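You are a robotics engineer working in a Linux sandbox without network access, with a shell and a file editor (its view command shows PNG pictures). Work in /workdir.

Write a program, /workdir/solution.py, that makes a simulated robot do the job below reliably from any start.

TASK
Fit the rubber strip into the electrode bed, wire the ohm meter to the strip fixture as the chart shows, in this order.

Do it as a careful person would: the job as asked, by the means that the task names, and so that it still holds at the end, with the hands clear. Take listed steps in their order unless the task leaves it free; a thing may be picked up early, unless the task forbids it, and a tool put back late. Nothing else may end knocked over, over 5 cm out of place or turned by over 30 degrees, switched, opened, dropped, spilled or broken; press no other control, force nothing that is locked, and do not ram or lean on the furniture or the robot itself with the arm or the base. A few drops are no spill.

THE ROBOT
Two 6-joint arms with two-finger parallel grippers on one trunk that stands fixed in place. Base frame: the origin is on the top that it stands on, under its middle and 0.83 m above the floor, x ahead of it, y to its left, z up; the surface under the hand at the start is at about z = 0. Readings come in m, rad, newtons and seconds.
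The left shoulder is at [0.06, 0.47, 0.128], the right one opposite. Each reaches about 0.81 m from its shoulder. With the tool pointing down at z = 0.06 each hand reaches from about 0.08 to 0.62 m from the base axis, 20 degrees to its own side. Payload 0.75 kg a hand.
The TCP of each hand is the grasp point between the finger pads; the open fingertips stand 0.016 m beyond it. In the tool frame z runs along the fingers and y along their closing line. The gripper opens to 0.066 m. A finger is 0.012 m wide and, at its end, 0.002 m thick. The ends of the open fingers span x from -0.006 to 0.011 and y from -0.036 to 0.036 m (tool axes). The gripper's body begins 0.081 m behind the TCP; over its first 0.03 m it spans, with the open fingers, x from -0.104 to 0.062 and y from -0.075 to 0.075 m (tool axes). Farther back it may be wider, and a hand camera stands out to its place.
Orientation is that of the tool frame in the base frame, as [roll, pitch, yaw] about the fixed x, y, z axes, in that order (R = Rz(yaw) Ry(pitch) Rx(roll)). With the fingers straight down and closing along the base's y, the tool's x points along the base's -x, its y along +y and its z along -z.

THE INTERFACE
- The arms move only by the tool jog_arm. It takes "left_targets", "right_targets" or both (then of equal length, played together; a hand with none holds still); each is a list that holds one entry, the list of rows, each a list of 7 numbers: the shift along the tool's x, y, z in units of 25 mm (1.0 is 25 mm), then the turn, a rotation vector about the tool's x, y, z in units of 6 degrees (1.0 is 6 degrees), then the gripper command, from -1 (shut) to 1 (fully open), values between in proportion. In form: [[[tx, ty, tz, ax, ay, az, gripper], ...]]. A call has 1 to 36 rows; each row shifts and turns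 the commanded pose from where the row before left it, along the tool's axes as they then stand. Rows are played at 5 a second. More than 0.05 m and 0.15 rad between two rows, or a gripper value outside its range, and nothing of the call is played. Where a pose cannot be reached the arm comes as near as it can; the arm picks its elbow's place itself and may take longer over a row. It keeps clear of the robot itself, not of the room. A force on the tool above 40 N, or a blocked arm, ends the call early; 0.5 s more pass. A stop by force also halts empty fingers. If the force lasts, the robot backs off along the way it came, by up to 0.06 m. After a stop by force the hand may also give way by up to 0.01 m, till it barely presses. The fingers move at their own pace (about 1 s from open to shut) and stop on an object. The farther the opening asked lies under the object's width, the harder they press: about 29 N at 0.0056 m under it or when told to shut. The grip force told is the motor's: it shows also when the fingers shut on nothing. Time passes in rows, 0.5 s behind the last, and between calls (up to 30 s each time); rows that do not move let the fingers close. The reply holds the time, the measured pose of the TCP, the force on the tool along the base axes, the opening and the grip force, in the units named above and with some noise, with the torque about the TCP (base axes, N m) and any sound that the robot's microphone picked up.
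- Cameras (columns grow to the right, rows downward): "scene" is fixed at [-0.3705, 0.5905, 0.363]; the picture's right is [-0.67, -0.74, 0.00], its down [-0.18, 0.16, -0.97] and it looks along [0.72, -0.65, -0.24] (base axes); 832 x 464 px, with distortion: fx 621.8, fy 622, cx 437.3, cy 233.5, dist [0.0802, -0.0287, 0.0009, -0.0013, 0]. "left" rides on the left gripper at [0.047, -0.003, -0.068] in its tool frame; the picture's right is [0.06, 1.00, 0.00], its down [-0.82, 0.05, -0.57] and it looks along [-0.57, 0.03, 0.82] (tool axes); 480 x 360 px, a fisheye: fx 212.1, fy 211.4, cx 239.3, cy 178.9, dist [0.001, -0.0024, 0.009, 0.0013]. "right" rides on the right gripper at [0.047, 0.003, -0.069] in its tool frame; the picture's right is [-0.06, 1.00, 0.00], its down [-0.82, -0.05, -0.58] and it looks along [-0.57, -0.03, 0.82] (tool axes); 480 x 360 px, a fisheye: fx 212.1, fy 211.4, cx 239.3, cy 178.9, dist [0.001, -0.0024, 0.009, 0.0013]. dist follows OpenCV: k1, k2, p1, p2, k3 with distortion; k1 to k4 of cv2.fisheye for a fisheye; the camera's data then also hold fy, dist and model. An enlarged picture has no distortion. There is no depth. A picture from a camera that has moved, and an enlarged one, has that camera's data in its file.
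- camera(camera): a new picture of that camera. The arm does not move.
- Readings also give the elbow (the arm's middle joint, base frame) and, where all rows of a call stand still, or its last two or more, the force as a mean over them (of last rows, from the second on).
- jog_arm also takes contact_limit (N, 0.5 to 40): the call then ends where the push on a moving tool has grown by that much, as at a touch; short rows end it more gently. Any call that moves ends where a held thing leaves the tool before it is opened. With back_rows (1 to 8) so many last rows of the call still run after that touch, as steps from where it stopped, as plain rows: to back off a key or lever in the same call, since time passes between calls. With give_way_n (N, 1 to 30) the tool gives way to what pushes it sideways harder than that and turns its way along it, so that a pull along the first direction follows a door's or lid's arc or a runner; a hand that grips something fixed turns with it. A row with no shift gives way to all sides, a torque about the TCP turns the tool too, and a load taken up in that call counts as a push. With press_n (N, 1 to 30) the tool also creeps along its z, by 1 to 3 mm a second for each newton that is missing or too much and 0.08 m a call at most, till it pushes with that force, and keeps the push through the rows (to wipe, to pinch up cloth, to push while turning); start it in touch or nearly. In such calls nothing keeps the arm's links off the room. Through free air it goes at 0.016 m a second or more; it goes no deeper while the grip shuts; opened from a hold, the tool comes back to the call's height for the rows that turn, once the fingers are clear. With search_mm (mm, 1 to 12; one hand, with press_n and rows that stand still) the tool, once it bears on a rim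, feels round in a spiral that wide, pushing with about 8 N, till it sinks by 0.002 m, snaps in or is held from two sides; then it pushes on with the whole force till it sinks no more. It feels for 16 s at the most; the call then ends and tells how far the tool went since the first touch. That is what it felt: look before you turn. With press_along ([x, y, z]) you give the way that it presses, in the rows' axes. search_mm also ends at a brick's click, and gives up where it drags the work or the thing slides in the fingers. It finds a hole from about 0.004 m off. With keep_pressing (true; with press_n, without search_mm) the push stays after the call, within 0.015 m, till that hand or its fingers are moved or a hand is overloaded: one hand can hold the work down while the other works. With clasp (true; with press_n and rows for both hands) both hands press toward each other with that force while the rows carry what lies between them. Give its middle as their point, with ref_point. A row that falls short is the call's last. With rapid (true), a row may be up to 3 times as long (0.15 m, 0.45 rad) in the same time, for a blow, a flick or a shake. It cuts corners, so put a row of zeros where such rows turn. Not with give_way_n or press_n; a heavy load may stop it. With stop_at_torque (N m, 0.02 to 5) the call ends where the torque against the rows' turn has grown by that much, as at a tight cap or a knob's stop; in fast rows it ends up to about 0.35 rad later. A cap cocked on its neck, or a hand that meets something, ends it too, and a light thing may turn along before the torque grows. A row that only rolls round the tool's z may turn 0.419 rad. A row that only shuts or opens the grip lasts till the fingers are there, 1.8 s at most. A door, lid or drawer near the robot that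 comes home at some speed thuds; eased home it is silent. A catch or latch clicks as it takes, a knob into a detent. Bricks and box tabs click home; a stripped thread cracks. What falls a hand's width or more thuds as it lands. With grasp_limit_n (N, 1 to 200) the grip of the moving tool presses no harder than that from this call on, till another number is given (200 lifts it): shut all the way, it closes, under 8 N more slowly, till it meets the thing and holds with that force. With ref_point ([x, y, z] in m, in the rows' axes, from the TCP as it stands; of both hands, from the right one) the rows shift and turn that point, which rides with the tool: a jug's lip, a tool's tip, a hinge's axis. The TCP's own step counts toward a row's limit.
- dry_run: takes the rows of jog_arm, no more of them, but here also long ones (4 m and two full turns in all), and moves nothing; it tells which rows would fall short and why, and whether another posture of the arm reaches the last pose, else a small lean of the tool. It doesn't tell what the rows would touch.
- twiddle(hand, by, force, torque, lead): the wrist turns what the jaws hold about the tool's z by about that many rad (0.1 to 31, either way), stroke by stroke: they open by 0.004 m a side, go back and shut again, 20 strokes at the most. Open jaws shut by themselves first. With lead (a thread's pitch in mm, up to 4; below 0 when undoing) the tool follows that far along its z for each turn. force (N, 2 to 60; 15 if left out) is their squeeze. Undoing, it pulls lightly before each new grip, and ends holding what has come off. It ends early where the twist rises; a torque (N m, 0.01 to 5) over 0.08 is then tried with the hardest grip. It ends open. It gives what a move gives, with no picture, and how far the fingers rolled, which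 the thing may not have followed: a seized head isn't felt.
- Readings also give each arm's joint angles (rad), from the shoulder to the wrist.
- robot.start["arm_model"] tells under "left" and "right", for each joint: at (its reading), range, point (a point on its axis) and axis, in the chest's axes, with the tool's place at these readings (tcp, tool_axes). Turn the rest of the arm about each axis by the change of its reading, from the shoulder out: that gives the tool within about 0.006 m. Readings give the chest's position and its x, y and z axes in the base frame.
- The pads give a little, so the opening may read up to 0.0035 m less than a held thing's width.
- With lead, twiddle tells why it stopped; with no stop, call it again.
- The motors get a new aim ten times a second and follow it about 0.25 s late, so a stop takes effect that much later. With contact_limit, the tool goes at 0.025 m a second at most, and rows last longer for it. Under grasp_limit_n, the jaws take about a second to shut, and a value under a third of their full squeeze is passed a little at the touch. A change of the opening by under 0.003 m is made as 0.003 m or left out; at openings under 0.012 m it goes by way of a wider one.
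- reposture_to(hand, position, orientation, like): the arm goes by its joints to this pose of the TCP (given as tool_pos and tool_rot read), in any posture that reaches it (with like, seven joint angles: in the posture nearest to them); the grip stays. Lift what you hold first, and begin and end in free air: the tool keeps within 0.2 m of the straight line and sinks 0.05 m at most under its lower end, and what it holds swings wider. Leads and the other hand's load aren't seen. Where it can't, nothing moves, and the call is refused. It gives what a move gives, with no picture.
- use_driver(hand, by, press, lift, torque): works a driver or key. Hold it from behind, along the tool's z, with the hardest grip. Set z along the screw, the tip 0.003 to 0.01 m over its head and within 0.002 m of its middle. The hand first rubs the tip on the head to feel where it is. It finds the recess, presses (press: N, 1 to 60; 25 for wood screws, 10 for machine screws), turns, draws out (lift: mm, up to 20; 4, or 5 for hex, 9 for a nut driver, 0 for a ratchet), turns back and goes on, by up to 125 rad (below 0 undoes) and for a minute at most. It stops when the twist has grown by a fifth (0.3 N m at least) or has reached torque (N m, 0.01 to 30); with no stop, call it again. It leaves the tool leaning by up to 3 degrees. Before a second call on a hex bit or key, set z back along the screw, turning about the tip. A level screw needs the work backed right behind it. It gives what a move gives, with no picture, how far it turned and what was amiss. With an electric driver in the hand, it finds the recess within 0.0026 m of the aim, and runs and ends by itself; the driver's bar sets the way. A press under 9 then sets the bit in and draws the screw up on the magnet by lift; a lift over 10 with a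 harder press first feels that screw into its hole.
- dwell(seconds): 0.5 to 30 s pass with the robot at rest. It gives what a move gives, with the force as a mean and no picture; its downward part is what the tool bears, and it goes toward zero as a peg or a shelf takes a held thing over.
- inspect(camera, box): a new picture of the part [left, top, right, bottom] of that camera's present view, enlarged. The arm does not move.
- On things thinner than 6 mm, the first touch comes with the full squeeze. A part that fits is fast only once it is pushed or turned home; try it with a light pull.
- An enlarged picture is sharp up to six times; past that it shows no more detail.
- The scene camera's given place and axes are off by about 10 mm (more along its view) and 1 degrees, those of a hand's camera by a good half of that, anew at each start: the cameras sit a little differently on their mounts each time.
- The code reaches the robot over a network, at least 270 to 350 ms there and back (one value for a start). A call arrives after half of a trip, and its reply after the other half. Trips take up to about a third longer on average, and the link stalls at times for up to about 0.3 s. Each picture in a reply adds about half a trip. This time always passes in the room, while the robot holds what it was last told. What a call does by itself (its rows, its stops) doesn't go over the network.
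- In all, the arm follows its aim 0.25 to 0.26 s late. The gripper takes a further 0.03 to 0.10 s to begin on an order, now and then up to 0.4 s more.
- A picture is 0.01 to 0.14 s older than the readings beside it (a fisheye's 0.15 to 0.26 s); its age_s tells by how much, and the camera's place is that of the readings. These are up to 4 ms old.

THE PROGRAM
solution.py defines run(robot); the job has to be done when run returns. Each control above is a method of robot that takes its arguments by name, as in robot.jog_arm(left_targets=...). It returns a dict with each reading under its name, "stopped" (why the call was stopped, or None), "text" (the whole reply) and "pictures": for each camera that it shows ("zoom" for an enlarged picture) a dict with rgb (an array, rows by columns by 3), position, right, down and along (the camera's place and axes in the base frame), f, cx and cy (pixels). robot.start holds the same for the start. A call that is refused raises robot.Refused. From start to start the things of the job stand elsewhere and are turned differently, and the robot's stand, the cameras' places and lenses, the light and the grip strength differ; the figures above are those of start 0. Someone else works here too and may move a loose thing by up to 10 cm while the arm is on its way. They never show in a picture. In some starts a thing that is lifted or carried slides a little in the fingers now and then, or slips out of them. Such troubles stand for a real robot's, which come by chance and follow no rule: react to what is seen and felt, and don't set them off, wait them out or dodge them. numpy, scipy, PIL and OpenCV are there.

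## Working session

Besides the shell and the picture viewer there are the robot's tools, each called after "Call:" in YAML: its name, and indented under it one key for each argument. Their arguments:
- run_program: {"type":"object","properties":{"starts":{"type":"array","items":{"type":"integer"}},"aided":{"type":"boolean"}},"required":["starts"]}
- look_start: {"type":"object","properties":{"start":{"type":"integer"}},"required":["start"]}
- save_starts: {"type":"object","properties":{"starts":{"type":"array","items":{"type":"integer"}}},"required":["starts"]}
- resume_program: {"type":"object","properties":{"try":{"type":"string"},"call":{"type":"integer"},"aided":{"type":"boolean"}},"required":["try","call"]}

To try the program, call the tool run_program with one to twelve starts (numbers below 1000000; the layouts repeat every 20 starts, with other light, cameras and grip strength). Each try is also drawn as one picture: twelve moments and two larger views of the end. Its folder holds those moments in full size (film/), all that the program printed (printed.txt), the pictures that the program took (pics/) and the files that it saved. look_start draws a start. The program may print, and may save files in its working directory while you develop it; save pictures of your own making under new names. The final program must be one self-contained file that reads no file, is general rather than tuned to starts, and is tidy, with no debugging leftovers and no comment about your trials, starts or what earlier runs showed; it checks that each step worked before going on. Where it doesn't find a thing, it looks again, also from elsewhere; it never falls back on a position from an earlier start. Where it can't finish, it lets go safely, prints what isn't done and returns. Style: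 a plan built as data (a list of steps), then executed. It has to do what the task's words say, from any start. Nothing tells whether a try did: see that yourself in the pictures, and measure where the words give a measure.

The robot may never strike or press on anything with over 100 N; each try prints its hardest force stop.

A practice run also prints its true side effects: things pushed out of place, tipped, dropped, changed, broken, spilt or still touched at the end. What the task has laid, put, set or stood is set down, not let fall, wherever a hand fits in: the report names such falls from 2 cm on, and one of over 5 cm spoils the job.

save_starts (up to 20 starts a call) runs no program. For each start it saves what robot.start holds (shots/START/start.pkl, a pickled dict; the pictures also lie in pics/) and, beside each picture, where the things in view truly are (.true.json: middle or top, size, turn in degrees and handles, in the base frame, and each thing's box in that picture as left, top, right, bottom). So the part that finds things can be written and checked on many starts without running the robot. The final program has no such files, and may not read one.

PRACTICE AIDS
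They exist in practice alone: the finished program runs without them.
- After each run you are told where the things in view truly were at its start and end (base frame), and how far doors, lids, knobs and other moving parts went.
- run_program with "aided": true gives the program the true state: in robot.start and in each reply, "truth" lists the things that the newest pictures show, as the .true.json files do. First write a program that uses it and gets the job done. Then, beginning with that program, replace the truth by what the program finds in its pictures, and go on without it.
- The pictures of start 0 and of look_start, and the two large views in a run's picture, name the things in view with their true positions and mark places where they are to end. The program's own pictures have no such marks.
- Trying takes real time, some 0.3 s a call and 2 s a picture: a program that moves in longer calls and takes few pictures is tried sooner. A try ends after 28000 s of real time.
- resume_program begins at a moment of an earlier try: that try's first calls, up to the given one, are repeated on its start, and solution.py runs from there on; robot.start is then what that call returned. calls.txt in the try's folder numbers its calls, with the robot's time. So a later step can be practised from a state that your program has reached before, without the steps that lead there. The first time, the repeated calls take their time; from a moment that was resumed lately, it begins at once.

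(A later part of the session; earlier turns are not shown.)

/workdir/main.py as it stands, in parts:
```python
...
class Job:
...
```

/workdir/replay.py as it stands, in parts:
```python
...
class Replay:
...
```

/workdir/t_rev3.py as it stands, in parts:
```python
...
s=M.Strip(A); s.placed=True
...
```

View /workdir/runs/018_start2/film.png

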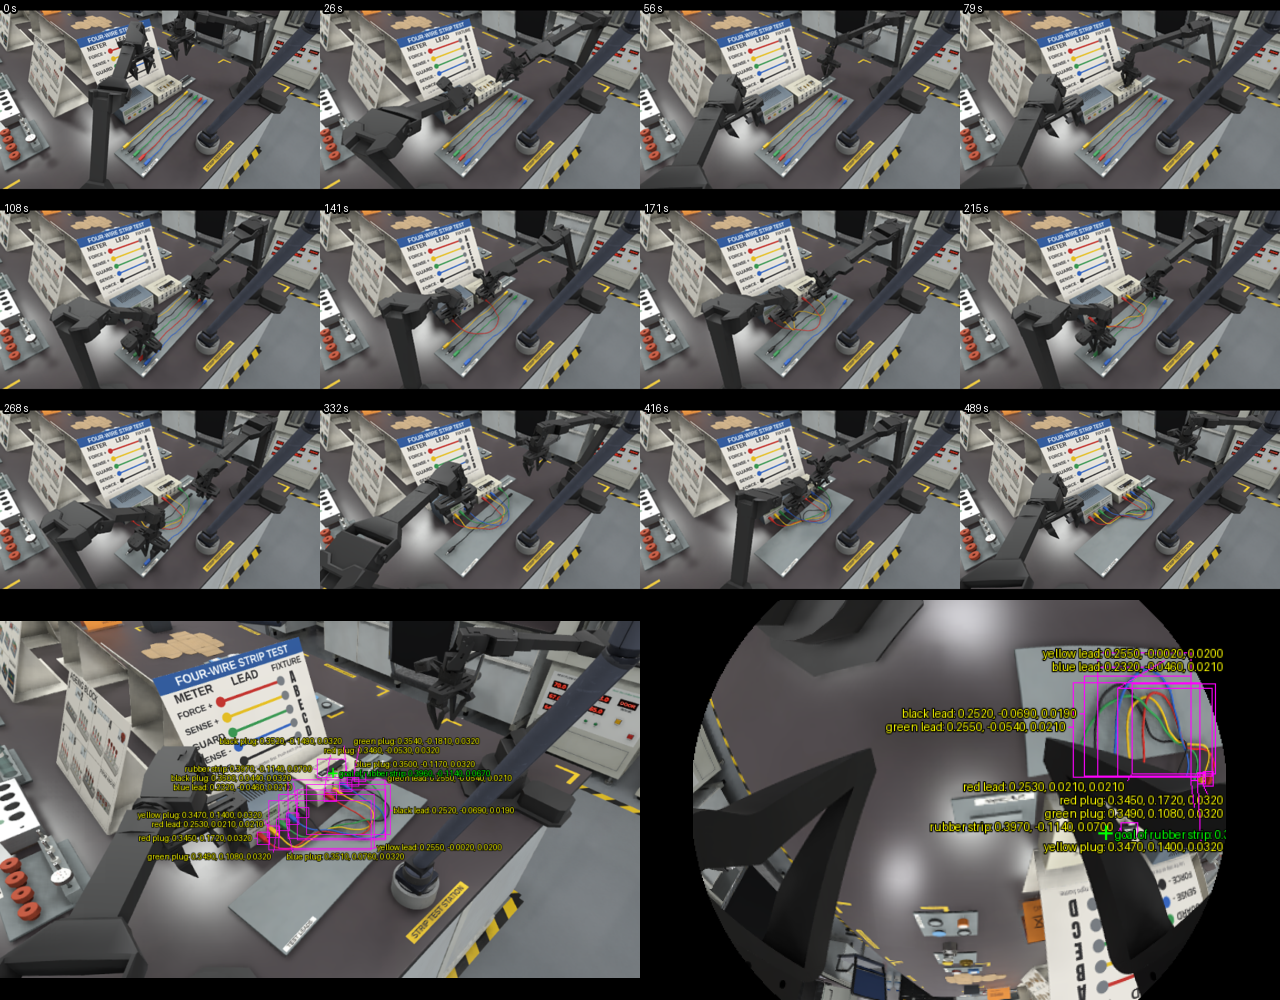

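```bash
cd /workdir && for r in runs/020* runs/021* runs/022*; do echo == $r; cut -c1-150 $r/log.txt | sed 's/^\[\([0-9]*\) [0-9]*s\]/\1/'; done
```

```text
== runs/020_start19
65 line left  -1.3   0.0  -0.2   0.2   0.2   0.1 [-3.3  2.3  0.2]
65 line right  -1.8   1.5  -1.1  -0.1   0.2  -0.1 [-2.  -9.7  0. ]
66 line right  -2.7   0.1  -1.1  -0.3  -0.0   0.2 [-2.4 -9.1  0.7]
67 line right  -1.5  -1.8  -4.1  -0.2   0.1  -0.2 [-0.1 -0.7  0.2]
68 line right  -2.4   0.5  -0.6  -0.2   0.0   0.2 [-1.1 -3.4 -0.2]
69 line right  -2.5   0.9   2.5   0.1  -0.2   0.1 [ -3.3 -10.    0. ]
69 drive red plug for FORCE + k 4.0 [-3.36  2.42 -2.29  0.85 -1.19 -3.81]
70   F  0.0 goal  3.0   0.3  -0.6  -0.4  -0.1   0.4   0.6 [-10.2   5.5   6. ]  
71   F  3.0 goal  2.3   0.3  -0.5  -0.4  -0.1   0.4   0.6 [-10.2   4.6   3.8]  
72   F  6.0 goal  2.3   0.3  -0.7  -0.6  -0.3   0.3   0.6 [-12.9   0.7   7.2]  
73   F  9.0 goal  2.3   3.1   0.5   0.4   0.4  -0.2  -0.6 [-5.8  0.9 -6.1]  
74   F  9.0 goal  5.1   5.0   0.3   0.9  -0.2  -0.4  -0.4 [-8.7  0.7 -4.3]  
75   F  9.0 goal  7.1   8.8   0.6   0.7   0.2  -0.4  -0.4 [-6.6  1.3 -4.8]  
76   F  9.0 goal 10.8  11.4   0.5   0.5   0.2  -0.3  -0.3 [-11.    3.    1.9]  
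77   F  9.0 goal 13.0  12.9   0.5  -0.0  -0.4   0.4   1.0 [-18.9   6.4   7.9]  
78   F 12.0 goal 13.2  15.3   0.4  -0.1  -0.1   0.1   0.3 [-12.1   3.8   1.9]  
79   F 13.5 goal 15.6  17.1   0.2   0.1   0.1   0.1  -0.1 [-18.6   3.4   3.5] snap 
80 drive red plug for A k 2.0 [-1.74  1.19 -2.26  0.56  0.47 -2.15]
81   F  0.0 goal  3.0   0.5  -0.1   1.3  -0.2   0.1   0.2 [-1.8 -6.1  1.3]  
82   F  3.0 goal  4.5   3.9   0.4  -0.2   0.1   0.2   0.3 [-4.7 -6.4 -1.2]  
83   F  3.0 goal  7.9   5.7   0.5  -0.5   0.1   0.2  -0.4 [-4.7 -6.1 -0.9]  
84   F  6.0 goal  9.7   6.2   0.6  -0.4   0.2  -0.0  -0.3 [-6.1  4.5  5.5]  
85   F  9.0 goal 10.1  10.5   0.4  -0.4   0.2  -0.3   0.4 [-8.5  2.5 -1.3]  
86   F  9.0 goal 13.0  11.3   0.7  -0.3  -0.1   0.1   0.4 [-10.   -4.9  -3.9]  
87   F 12.0 goal 13.0  11.3   0.7  -0.4  -0.1   0.3   0.3 [-11.9   3.1   2.3]  
88   F 13.5 goal 13.0  11.5   0.7  -0.4   0.3   0.2  -0.4 [-12.8   6.6   4.6]  
89   ! jog_arm stopped in row 3 (right hand): the arm was blocked; the commanded pose is now the measured one ['stopped in row 3 (right hand): 
89   F 15.0 goal 13.0  11.5   0.7  -0.3   0.2   0.2  -0.0 [-0.4 -3.1  0.7]  stopped in row 3 (right hand): the arm w
90   ! jog_arm stopped in row 3 (right hand): the arm was blocked; the commanded pose is now the measured one ['stopped in row 3 (right hand): 
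90   F 16.5 goal 13.0  11.5   0.7  -0.2   0.4   0.1   0.2 [-0.3 -2.8  0.3]  stopped in row 3 (right hand): the arm w
91   ! jog_arm stopped in row 3 (right hand): the arm was blocked; the commanded pose is now the measured one ['stopped in row 3 (right hand): 
91   F 18.0 goal 13.0  12.1   0.0   0.8  -0.0   0.1   0.6 [0.8 0.2 1.5]  stopped in row 3 (right hand): the arm w
92   ! jog_arm stopped in row 3 (right hand): the arm was blocked; the commanded pose is now the measured one ['stopped in row 3 (right hand): 
92   F 19.5 goal 13.0  14.5   0.0   1.0  -0.1  -0.1  -0.1 [1.3 4.9 1.1]  stopped in row 3 (right hand): the arm w
93   ! jog_arm stopped in row 3 (right hand): the arm was blocked; the commanded pose is now the measured one ['stopped in row 3 (right hand): 
93   F 21.0 goal 14.8  14.5  -0.0   1.0   0.8  -0.4   0.2 [-0.9 -2.5  0.2]  stopped in row 3 (right hand): the arm w
94   ! jog_arm stopped in row 3 (right hand): the arm was blocked; the commanded pose is now the measured one ['stopped in row 3 (right hand): 
94   F 22.5 goal 14.8  20.7   0.5   0.8  -0.6  -0.2  -0.4 [3.5 7.7 0.4] snap stopped in row 3 (right hand): the arm w
== runs/021_start5
224 line left  -2.5  -0.6  -0.8  -0.0   0.1   0.1 [-3.4  5.3 -0.6]
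224 line right  -2.7  -0.4   0.5  -0.4  -0.0   0.0 [-1.8 -3.1  1.1]
225 line left  -3.8  -0.5  -0.6   0.1   0.2  -0.1 [-3.1  4.9 -0.2]
226 line left  -1.3  -0.2   0.7  -0.0  -0.1   0.1 [-3.1  5.8  0.6]
227 line left  -2.9   1.1   0.3   0.1   0.1   0.0 [-3.   5.1  0.6]
228 line left  -1.9   0.4  -0.0  -0.3   0.1   0.1 [-3.1  5.5  0. ]
228 drive black plug for FORCE - k 4.1 [-1.67  1.86 -3.29  0.54  0.88 -2.25]
229   F  0.0 goal  3.0   2.9  -0.3   0.8  -0.1   0.1  -0.1 [-3.3  6.3 -0.6]  
230   F  3.0 goal  4.9   4.9  -0.3   0.4   0.0  -0.1  -0.2 [-4.5  4.6 -0.4]  
231   F  3.0 goal  6.9   6.8  -0.2   0.2  -0.0  -0.1  -0.1 [-7.2  9.   1.8]  
232   F  3.0 goal  8.8   7.4  -0.7   0.2   0.1   0.1   0.2 [-7.9  9.6  2.8]  
233   F  6.0 goal  9.4  12.0  -0.5   0.3  -0.3  -0.2  -0.1 [-6.5  1.1  1.6]  
234   F  6.0 goal 13.0  12.6  -0.6   0.1   0.3   0.1  -0.0 [-9.4  9.2  1.4]  
235   F  9.0 goal 13.0  13.4  -0.4   0.3   0.1   0.3   0.1 [-11.2   3.7   2. ]  
236   F 12.0 goal 13.7  14.5  -0.4   0.1  -0.2   0.1   0.5 [-14.3   4.4   3. ]  
237   F 13.5 goal 14.8  16.0  -0.7   0.2  -0.0   0.0  -0.6 [-13.2   1.7  -0.7]  
238   F 15.0 goal 16.3  18.0  -0.9   0.2  -0.4  -0.2  -0.3 [-12.   -0.5  -2.2] snap 
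239 drive black plug for D k 2.7 [-2.34  1.7  -2.42  0.79 -0.09 -2.98]
240   F  0.0 goal  3.0   1.4   0.2  -0.3   0.3   0.3  -0.4 [-6.8 -7.4  1.9]  
241   F  3.0 goal  4.4   1.5   0.3  -0.2   0.2   0.3  -0.3 [-10.5  -4.9   4.6]  
242   F  6.0 goal  4.5   5.6   0.0   0.5  -0.0  -0.6   0.3 [-7.4 -2.7 -1. ]  
243   F  6.0 goal  8.6  10.5  -0.1   0.7  -0.0  -0.4   0.6 [-6.2 -2.6 -2.3]  
244   F  6.0 goal 13.0  12.4   0.0   0.4   0.0   0.2  -0.5 [-11.7  -4.8   3.7]  
245   F  9.0 goal 13.0  13.5  -0.0   0.4   0.2   0.1  -0.4 [-12.7  -3.1   4.6]  
246   F 12.0 goal 13.8  13.8  -0.1   0.3   0.1   0.1  -0.2 [-15.9  -4.2   3.6]  
247   F 13.5 goal 14.1  14.1  -0.1   0.2  -0.1   0.1   0.2 [-18.4  -5.3   3.5]  
248   F 15.0 goal 14.4  18.1  -0.1   0.6   0.3  -0.3   0.0 [-14.9  -1.3   1.1] snap 
== runs/022_start14
66 line left  -2.2  -1.4  -1.1   0.2   0.1  -0.3 [-2.3  3.3  0.5]
66 line right  -2.8  -0.0  -2.5  -0.2  -0.0   0.0 [-2.1 -8.2 -1.3]
67 line left  -3.5   0.8  -0.3   0.0  -0.0  -0.0 [-2.8  2.8  0.7]
67 line right  -4.1  -0.1  -0.2  -0.0   0.0  -0.0 [-2.2 -8.  -1.2]
68 line left  -2.0   0.3  -0.8  -0.0  -0.2   0.1 [-2.7  3.4  0. ]
69 line left  -2.7  -1.8   0.7  -0.2   0.1   0.1 [-1.5  2.3 -0.7]
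70 line left  -3.1   0.6  -1.4   0.2   0.2  -0.1 [-3.   3.9 -0.4]
70 drive red plug for FORCE + k 2.8 [-3.2   1.85 -2.05  0.6  -0.76 -3.56]
71   F  0.0 goal  3.0   1.1   0.1  -0.6  -0.1   0.4   0.2 [-7.2  5.8  3.8]  
72   F  3.0 goal  3.9   1.3  -0.1  -0.4  -0.1   0.3   0.3 [-13.3   6.    4.8]  
73   F  6.0 goal  4.2   4.9   0.4   0.2   0.3  -0.2  -0.2 [-6.9  1.8 -2.5]  
74   F  6.0 goal  7.7   9.3   0.0   0.4  -0.2  -0.4  -0.1 [-6.8  2.5 -2.7]  
75   F  6.0 goal 12.1  12.2  -0.1   0.1   0.1  -0.0   0.2 [-10.8   4.3   0.9]  
76   F  9.0 goal 13.0  12.9   0.1   0.3   0.2   0.0  -0.1 [-13.2   3.6   0.1]  
77   F 12.0 goal 13.2  13.6   0.1   0.3   0.0  -0.0   0.0 [-15.8   2.9  -0.3]  
78   F 13.5 goal 13.9  13.8   0.0   0.3   0.0   0.0  -0.0 [-16.8   4.1   0.1]  
79   F 15.0 goal 14.1  17.9   0.1   0.3  -0.4  -0.2   0.3 [-13.6   2.8  -3.4] snap 
80 drive red plug for A k 1.5 [-1.8   1.05 -1.95  0.25  0.23 -2.07]
81   F  0.0 goal  3.0   0.8   0.7   2.1   0.0   0.1   0.1 [ -3.2 -10.3  -1.7]  
82   F  3.0 goal  5.8   1.9   1.0   1.2   0.4   0.3  -0.1 [-4.8 -1.3 -0.1]  
83   F  6.0 goal  6.9   6.5   0.3   0.2   0.1   0.1   0.4 [-5.5 -3.6 -1.4]  
84   F  6.0 goal 11.5  11.8   0.4   0.2   0.1  -0.2   0.4 [-5.9 -3.3 -2.2]  
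85   F  6.0 goal 13.0  12.0   0.4   0.1   0.1  -0.2   0.3 [-8.  -6.3 -0.9]  
86   F  9.0 goal 13.0  13.0   0.4  -0.1  -0.3  -0.1  -0.1 [-9.3 -0.4  0.2]  
87   F 12.0 goal 13.3  14.3   0.6   0.1   0.1  -0.1  -0.5 [-11.5   4.7   4.1]  
88   F 13.5 goal 14.6  14.7   0.7   0.1  -0.1  -0.1  -0.1 [-13.7   2.6   1.6]  
89   F 15.0 goal 15.0  14.8   0.8  -0.1  -0.0  -0.1   0.0 [-13.2   8.7   3. ]  
90   F 16.5 goal 15.1  14.7   0.3  -0.1   0.3  -0.1   0.1 [-1.2 -6.1 -1.4]  B
91   F 18.0 goal 15.0  14.7   0.2  -0.0   0.1   0.3   0.5 [-1.3 -5.7 -2.8]  B
92   F 19.5 goal 15.0  19.0  -0.2   0.3   0.3   0.2   0.4 [ 1.  -1.9 -2.5] snap B
```

```bash
cd /workdir && grep -n -E "review|home\?|PRINT" runs/018_start5/log.txt | tail -28 | cut -c1-150; ls runs/018_start5/fits | tail -60 | tr '\n' ' '; cat mont.py
```

```text
355:[273 496s]   home? green plug for GUARD True [1.65 0.08 0.06] [ 2.37 -0.22  0.22]
358:[273 496s]   home? blue plug for SENSE - True [ 2.22 -1.14  0.37] [-6.3  -1.59 -0.4 ]
361:[273 496s]   home? black plug for FORCE - False [-3.96 -0.4   0.  ] [-1.11 -0.2  -0.38]
364:[274 496s]   home? strip True [ 0.   -0.18  0.57] [ 0.84 -0.19 -0.03]
366:[274 496s]   home? red plug for A True [ 0.11  0.24 -0.03] [ 0.32  0.29 -0.2 ]
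369:[274 496s]   home? yellow plug for B True [ 0.28  0.44 -0.04] [3.08 0.19 0.36]
371:[274 496s]   home? green plug for E True [-0.07 -0.32 -0.03] [ 0.83  0.34 -0.02]
373:[274 496s]   home? blue plug for C True [ 0.21  0.02 -0.04] [1.64 0.08 0.02]
374:[274 496s] PRINT Starting over: not right home: black plug for FORCE -
384:[289 527s] > review left right
387:[291 530s]   home? red plug for FORCE + True [-1.7   0.68  0.03] [-1.34  0.06 -0.29]
390:[291 530s]   home? yellow plug for SENSE + True [2.32 0.34 0.06] [-1.42 -0.18 -0.76]
393:[291 530s]   home? green plug for GUARD True [1.38 0.16 0.56] [ 1.51 -2.48  0.27]
396:[291 530s]   home? blue plug for SENSE - True [ 2.48 -1.04  0.04] [-6.37 -0.09 -0.1 ]
399:[291 530s]   home? black plug for FORCE - True [ 2.39 -0.34  0.06] [-0.62 -0.23  0.95]
402:[292 530s]   home? strip True [-0.   -0.17  0.52] [ 0.77 -0.11 -0.  ]
404:[292 530s]   home? red plug for A True [ 0.13  0.23 -0.03] [ 0.22  0.28 -0.18]
407:[292 530s]   home? yellow plug for B True [ 0.42  1.24 -0.1 ] [13.3   0.85  1.62]
409:[292 530s]   home? green plug for E True [-0.16 -0.32 -0.03] [ 0.68  0.34 -0.03]
411:[292 530s]   home? blue plug for C True [ 0.13 -0.08 -0.03] [ 0.52  0.21 -0.18]
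491:[333 580s] PRINT Starting over: the black plug for D can't be found
567:[375 633s] PRINT Starting over: the black plug for D can't be found
646:[417 684s] PRINT Starting over: the black plug for D can't be found
725:[459 736s] PRINT Starting over: the black plug for D can't be found
806:[502 790s] PRINT Starting over: the black plug for D can't be found
886:[544 846s] PRINT Starting over: the black plug for D can't be found
965:[586 900s] PRINT Starting over: the black plug for D can't be found
1043:[628 953s] PRINT Giving up: the black plug for D can't be found. Not done: wire FORCE - to D with the black lead
743_plug_shape.jpg 744_plug_shape.jpg 745_plug_shape.jpg 746_plug_shape.jpg 747_plug_shape.jpg 748_plug_shape.jpg 749_plug_shape.jpg 750_plug_shape.jpg 751_plug_shape.jpg 752_plug_shape.jpg 753_plug_shape.jpg 754_plug_shape.jpg 755_plug_shape.jpg 756_plug_shape.jpg 757_plug_shape.jpg 758_plug_shape.jpg 759_plug_shape.jpg 760_plug_shape.jpg 761_plug_shape.jpg 762_plug_shape.jpg 763_plug_shape.jpg 764_plug_shape.jpg 765_plug_shape.jpg 766_plug_shape.jpg 767_plug_shape.jpg 768_plug_shape.jpg 769_plug_shape.jpg 770_plug_shape.jpg 771_plug_shape.jpg 772_plug_shape.jpg 773_plug_shape.jpg 774_plug_shape.jpg 775_plug_shape.jpg 776_plug_shape.jpg 777_plug_shape.jpg 778_plug_shape.jpg 779_plug_shape.jpg 780_plug_shape.jpg 781_plug_shape.jpg 782_plug_shape.jpg 783_plug_shape.jpg 784_plug_shape.jpg 785_plug_shape.jpg 786_plug_shape.jpg 787_plug_shape.jpg 788_plug_shape.jpg 789_plug_shape.jpg 790_plug_shape.jpg 791_plug_shape.jpg 792_plug_shape.jpg 793_plug_shape.jpg 794_plug_shape.jpg 795_plug_shape.jpg 796_plug_shape.jpg 797_plug_shape.jpg 798_plug_shape.jpg 799_plug_shape.jpg 800_plug_shape.jpg 801_plug_shape.jpg 802_plug_shape.jpg import sys, cv2, numpy as np
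def mont(files, out, cols, scale=1.0, rot=False):
    ims=[cv2.imread(f) if isinstance(f,str) else f for f in files]
    if rot: ims=[i[::-1,::-1].copy() for i in ims]
    ims=[cv2.resize(i,None,fx=scale,fy=scale,interpolation=cv2.INTER_AREA if scale<1 else cv2.INTER_CUBIC) for i in ims]
    h=max(i.shape[0] for i in ims); w=max(i.shape[1] for i in ims)
    rows=(len(ims)+cols-1)//cols
    M=np.zeros((rows*h,cols*w,3),np.uint8)
    for k,i in enumerate(ims):
        r,c=divmod(k,cols); M[r*h:r*h+i.shape[0],c*w:c*w+i.shape[1]]=i
        cv2.putText(M,str(k),(c*w+3,r*h+14),0,0.5,(0,255,255),1)
    cv2.imwrite(out,M)
if __name__=='__main__':
    mont(sys.argv[4:],sys.argv[1],int(sys.argv[2]),float(sys.argv[3]))
```

```bash
cd /workdir && sed -n 385,414p runs/018_start5/log.txt | grep fit | cut -c1-90; f=$(sed -n 385,414p runs/018_start5/log.txt | grep fit | awk '{printf "runs/018_start5/fits/%03d_%s.jpg\n",$4,$5}'); set -- $f; python3 mont.py v/a.png 2 1.0 $1 ${3} ${@: -1} ${@: -2:1}; python3 -c "
import cv2; print(cv2.imread('v/a.png').shape)"
```

```text
[291 530s]   fit 179 box_shape share 0.89 n 86 d [ 3.02 -0.71 -0.53] [-0.09  0.12  1.44] s
[291 530s]   fit 180 plug_shape share 0.99 n 123 d [-1.7   0.68  0.03] [-1.34  0.06 -0.29]
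[291 530s]   fit 181 plug_shape share 0.83 n 100 d [2.32 0.34 0.06] [-1.42 -0.18 -0.76] sd
[291 530s]   fit 182 plug_shape share 0.85 n 105 d [2.28 0.12 0.42] [-3.53 -3.44 -2.55] sd
[291 530s]   fit 183 plug_shape share 0.86 n 101 d [1.8  0.17 0.06] [ 1.6  -0.27  0.34] sd
[291 530s]   fit 184 plug_shape share 0.90 n 110 d [1.38 0.16 0.56] [ 1.51 -2.48  0.27] sd
[291 530s]   fit 185 plug_shape share 0.86 n 102 d [ 2.48 -1.04  0.04] [-6.37 -0.09 -0.1 ]
[291 530s]   fit 186 plug_shape share 0.86 n 102 d [ 2.11 -1.09  0.4 ] [-6.07 -1.59 -0.28]
[291 530s]   fit 187 plug_shape share 0.66 n 80 d [ 2.39 -0.34  0.06] [-0.62 -0.23  0.95] 
[291 530s]   fit 188 plug_shape share 0.66 n 82 d [ 2.55 -0.19  0.3 ] [ 0.7  -2.55  2.18] 
[292 530s]   fit 189 box_shape share 0.63 n 120 d [0.15 0.16 0.17] [ 0.01 -0.05  0.01] sd 
[292 530s]   fit 190 Strip share 0.96 n 66 d [-0.   -0.17  0.52] [ 0.77 -0.11 -0.  ] sd [2
[292 530s]   fit 191 plug_shape share 1.00 n 119 d [ 0.13  0.23 -0.03] [ 0.22  0.28 -0.18]
[292 530s]   fit 192 plug_shape share 0.81 n 94 d [ 0.19  0.29 -0.04] [2.16 0.3  0.23] sd 
[292 530s]   fit 193 plug_shape share 0.88 n 101 d [ 0.42  1.24 -0.1 ] [13.3   0.85  1.62]
[292 530s]   fit 194 plug_shape share 1.00 n 120 d [-0.16 -0.32 -0.03] [ 0.68  0.34 -0.03]
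[292 530s]   fit 195 plug_shape share 1.00 n 114 d [ 0.13 -0.08 -0.03] [ 0.52  0.21 -0.18]
(960, 960, 3)
```

View /workdir/v/a.png

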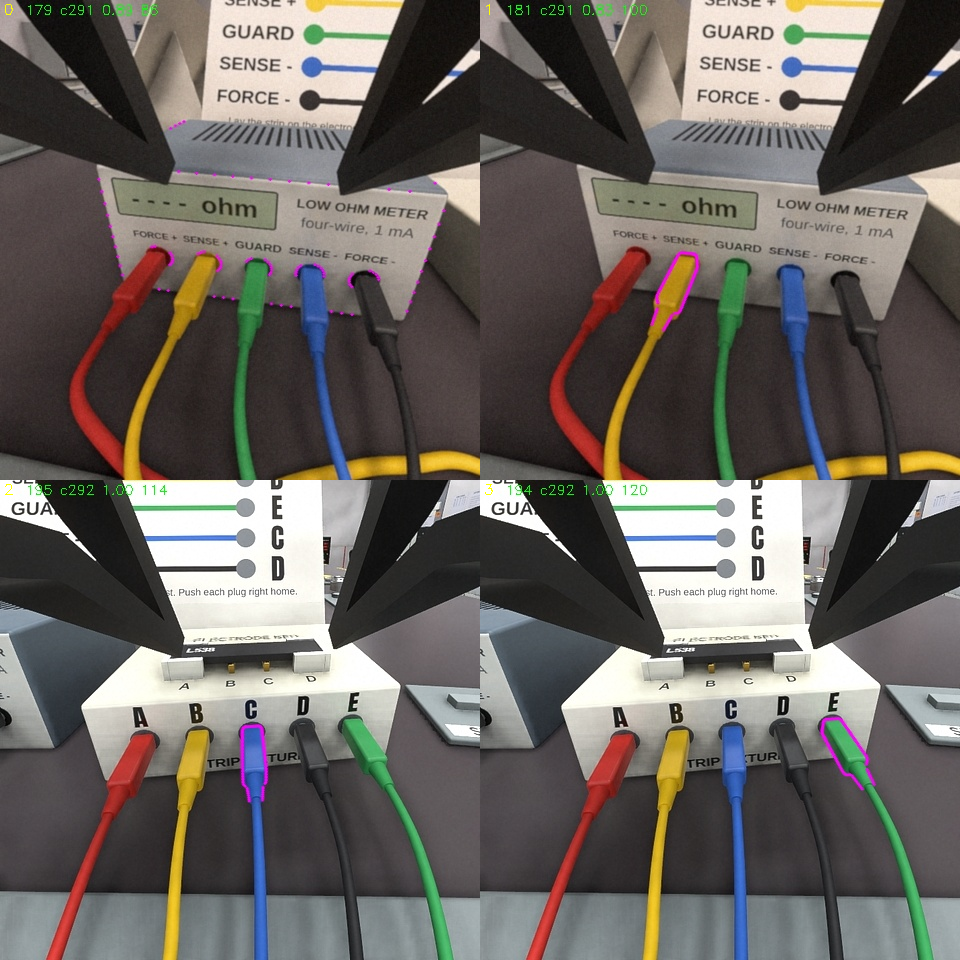

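```bash
cd /workdir && cp -r p*_*.py main.py exp.py dbg.py bak/ && mkdir -p bak/03 && cp p[0-9]_*.py main.py exp.py dbg.py bak/03/ && cat t_rev3.py && cat dev.py && cat > x_rev.py <<'E'
import sys,pickle,copy,numpy as np, main as M
from replay import *
out=[]
for run in sys.argv[1:]:
    robot=Replay(run); job=M.Job(robot); inrev=[0]
    rv=job.review; sg=job.sight
    def review(a):
        inrev[0]=1
        try: return rv(a)
        finally: inrev[0]=0
    def sight(arm,pic,shape=None):
        box=sg(arm,pic,shape)
        if inrev[0]:
            out.append(dict(run=run,n=robot.n,pic=pic,box=box,name=job.works_on[arm],truth=robot.truth,plugs=[(t.colour,t.seat) for t in job.things if t.arm is arm and t.placed and t is not job.strip]))
        return box
    job.review=review; job.sight=sight
    try:
        for _,step,*a in M.PLAN: step(job,*a)
    except (End,M.Trouble): pass
    print(run,len(out),flush=True)
pickle.dump(out,open('ck/rev_%s.pkl'%sys.argv[1],'wb'))
E
(timeout 550 python3 x_rev.py 018_start5 018_start14 > /dev/null &  timeout 550 python3 x_rev.py 018_start2 018_start19; wait) 2>&1 | tail -5; ls -la ck
```

```text
from replay import *
import dbg
out=pickle.load(open('v/rev.pkl','rb')); ims=[]
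class A: opening=0
s=M.Strip(A); s.placed=True
for pic,box,tr in out:
    seat=box@s.seat; p=pic.hiding([M.apply(box,b) for b in M.BRACKETS])
    for cov in (s.SEATED,9*s.SEATED):
        f=M.fit_shape(p,M.tone_of(p,'black'),s.shape,M.inv(p.eye)@seat,cov)
        d=M.step_between(seat,p.eye@f.T); print('%.2f'%f.share,f.count,d[:3]*1000,d[3:]/M.DEG)
import numpy as np, pickle, os, time, json, cv2
from scipy.spatial.transform import Rotation as Rot

def rot_of(rpy): return Rot.from_euler('xyz', rpy).as_matrix()
def down(yaw=0., tilt=0., roll=0.):
    return Rot.from_euler('z', yaw, degrees=True).as_matrix() @ Rot.from_euler('x', roll, degrees=True).as_matrix() @ Rot.from_euler('y', -tilt, degrees=True).as_matrix() @ np.diag([-1., 1, -1])

def camR(pic): 
    M=np.array([pic['right'],pic['down'],pic['along']]).T
    u,_,v=np.linalg.svd(M); return u@v
def projc(pic,X):
    X=np.asarray(X,float)
    if pic.get('model')=='fisheye':
        r=np.hypot(X[...,0],X[...,1])+1e-12; th=np.arctan2(r,X[...,2]); k=pic['dist']
        d=th*(1+k[0]*th**2+k[1]*th**4+k[2]*th**6+k[3]*th**8)
        return np.stack([pic['cx']+pic['f']*d*X[...,0]/r, pic['cy']+pic['fy']*d*X[...,1]/r],-1)
    x=X[...,0]/X[...,2]; y=X[...,1]/X[...,2]
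    if pic.get('model')=='radial':
        k=pic['dist']; r2=x*x+y*y; s=1+k[0]*r2+k[1]*r2**2+k[4]*r2**3
        x,y=x*s+2*k[2]*x*y+k[3]*(r2+2*x*x), y*s+k[2]*(r2+2*y*y)+2*k[3]*x*y
    return np.stack([pic['cx']+pic['f']*x,pic['cy']+pic.get('fy',pic['f'])*y],-1)
def proj(pic,P): return projc(pic,(np.asarray(P)-pic['position'])@camR(pic))
def box_of(pic,P,m=10):
    uv=proj(pic,P); h,w=pic['rgb'].shape[:2]
    lo=np.maximum(uv.min(0)-m,0); hi=np.minimum(uv.max(0)+m,[w,h])
    return [int(lo[0]),int(lo[1]),int(hi[0]),int(hi[1])]

class Arm:
    def __init__(s, robot, side):
        s.robot, s.side = robot, side
        s.read(robot.start); s.cp, s.cR = s.p.copy(), s.R.copy(); s.g = 1.0
    def read(s, r):
        s.p = np.array(r[s.side+'_tool_pos']); s.R = rot_of(r[s.side+'_tool_rot']); s.last = r
    def rows(s, p, R, g, step=0.03, astep=0.12, hold=0):
        rv = Rot.from_matrix(s.cR.T @ R).as_rotvec()
        n = int(max(1, np.ceil(np.linalg.norm(p-s.cp)/step), np.ceil(np.linalg.norm(rv)/astep)))
        out = []; Rk = s.cR
        for k in range(n):
            out.append(list(Rk.T @ (p-s.cp)/n/0.025) + list(rv/n/np.radians(6)) + [g])
            Rk = Rk @ Rot.from_rotvec(rv/n).as_matrix()
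        return out + [[0,0,0,0,0,0,g]]*hold
    def go(s, p, R=None, g=None, **k):
        p = np.array(p, float); R = s.cR if R is None else R; s.g = s.g if g is None else g
        kw = {a:k.pop(a) for a in list(k) if a not in ('step','astep','hold')}
        rows = s.rows(p, R, s.g, **k)
        r = s.robot.jog_arm(**{s.side+'_targets': [[[float(x) for x in w] for w in rows]]}, **kw)
        s.read(r); s.cp, s.cR = p, R
        if 0: print(s.side, "cmd", p.round(4), 'err mm', ((s.p-p)*1000).round(1), 'deg', np.degrees(Rot.from_matrix(s.R@R.T).as_rotvec()).round(2), r['stopped'], r[s.side+'_contact_force'], r['clock'])
        return r

class Rec:
    """logs every call"""
    def __init__(s,robot):
        s._r=robot; s.start=robot.start; s.Refused=robot.Refused; s.f=open('calls.pkl','wb'); pickle.dump(('start',{},robot.start),s.f)
    def __getattr__(s,n):
        fn=getattr(s._r,n)
        def call(**k):
            r=fn(**k); pickle.dump((n,k,r),s.f); s.f.flush(); return r
        return call
def calls(run):
    out=[]; f=open(f'/workdir/runs/{run}/calls.pkl','rb')
    while True:
        try: out.append(pickle.load(f))
        except EOFError: return out
replay diverged at 92 inspect jog_arm
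018_start2 3
Starting over: the fingers don't get down to the red plug for FORCE +
replay diverged at 56 inspect dwell
018_start19 4
total 79552
drwxr-xr-x  2 agent agent     4096 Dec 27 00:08 .
drwxr-xr-x 10 agent agent     4096 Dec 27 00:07 ..
-rw-r--r--  1 agent agent  5206620 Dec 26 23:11 018_start14_enter0.pkl
-rw-r--r--  1 agent agent  5206620 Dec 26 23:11 018_start19_enter0.pkl
-rw-r--r--  1 agent agent  5206620 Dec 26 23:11 018_start2_enter0.pkl
-rw-r--r--  1 agent agent  5206620 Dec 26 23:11 018_start5_enter0.pkl
-rw-r--r--  1 agent agent  5206641 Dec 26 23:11 018_start5_enter1.pkl
-rw-r--r--  1 agent agent  5206662 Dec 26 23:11 018_start5_enter2.pkl
-rw-r--r--  1 agent agent  5206704 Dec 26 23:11 018_start5_enter4.pkl
-rw-r--r--  1 agent agent 13839950 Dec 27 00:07 rev_018_start2.pkl
-rw-r--r--  1 agent agent 31140138 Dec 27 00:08 rev_018_start5.pkl
```

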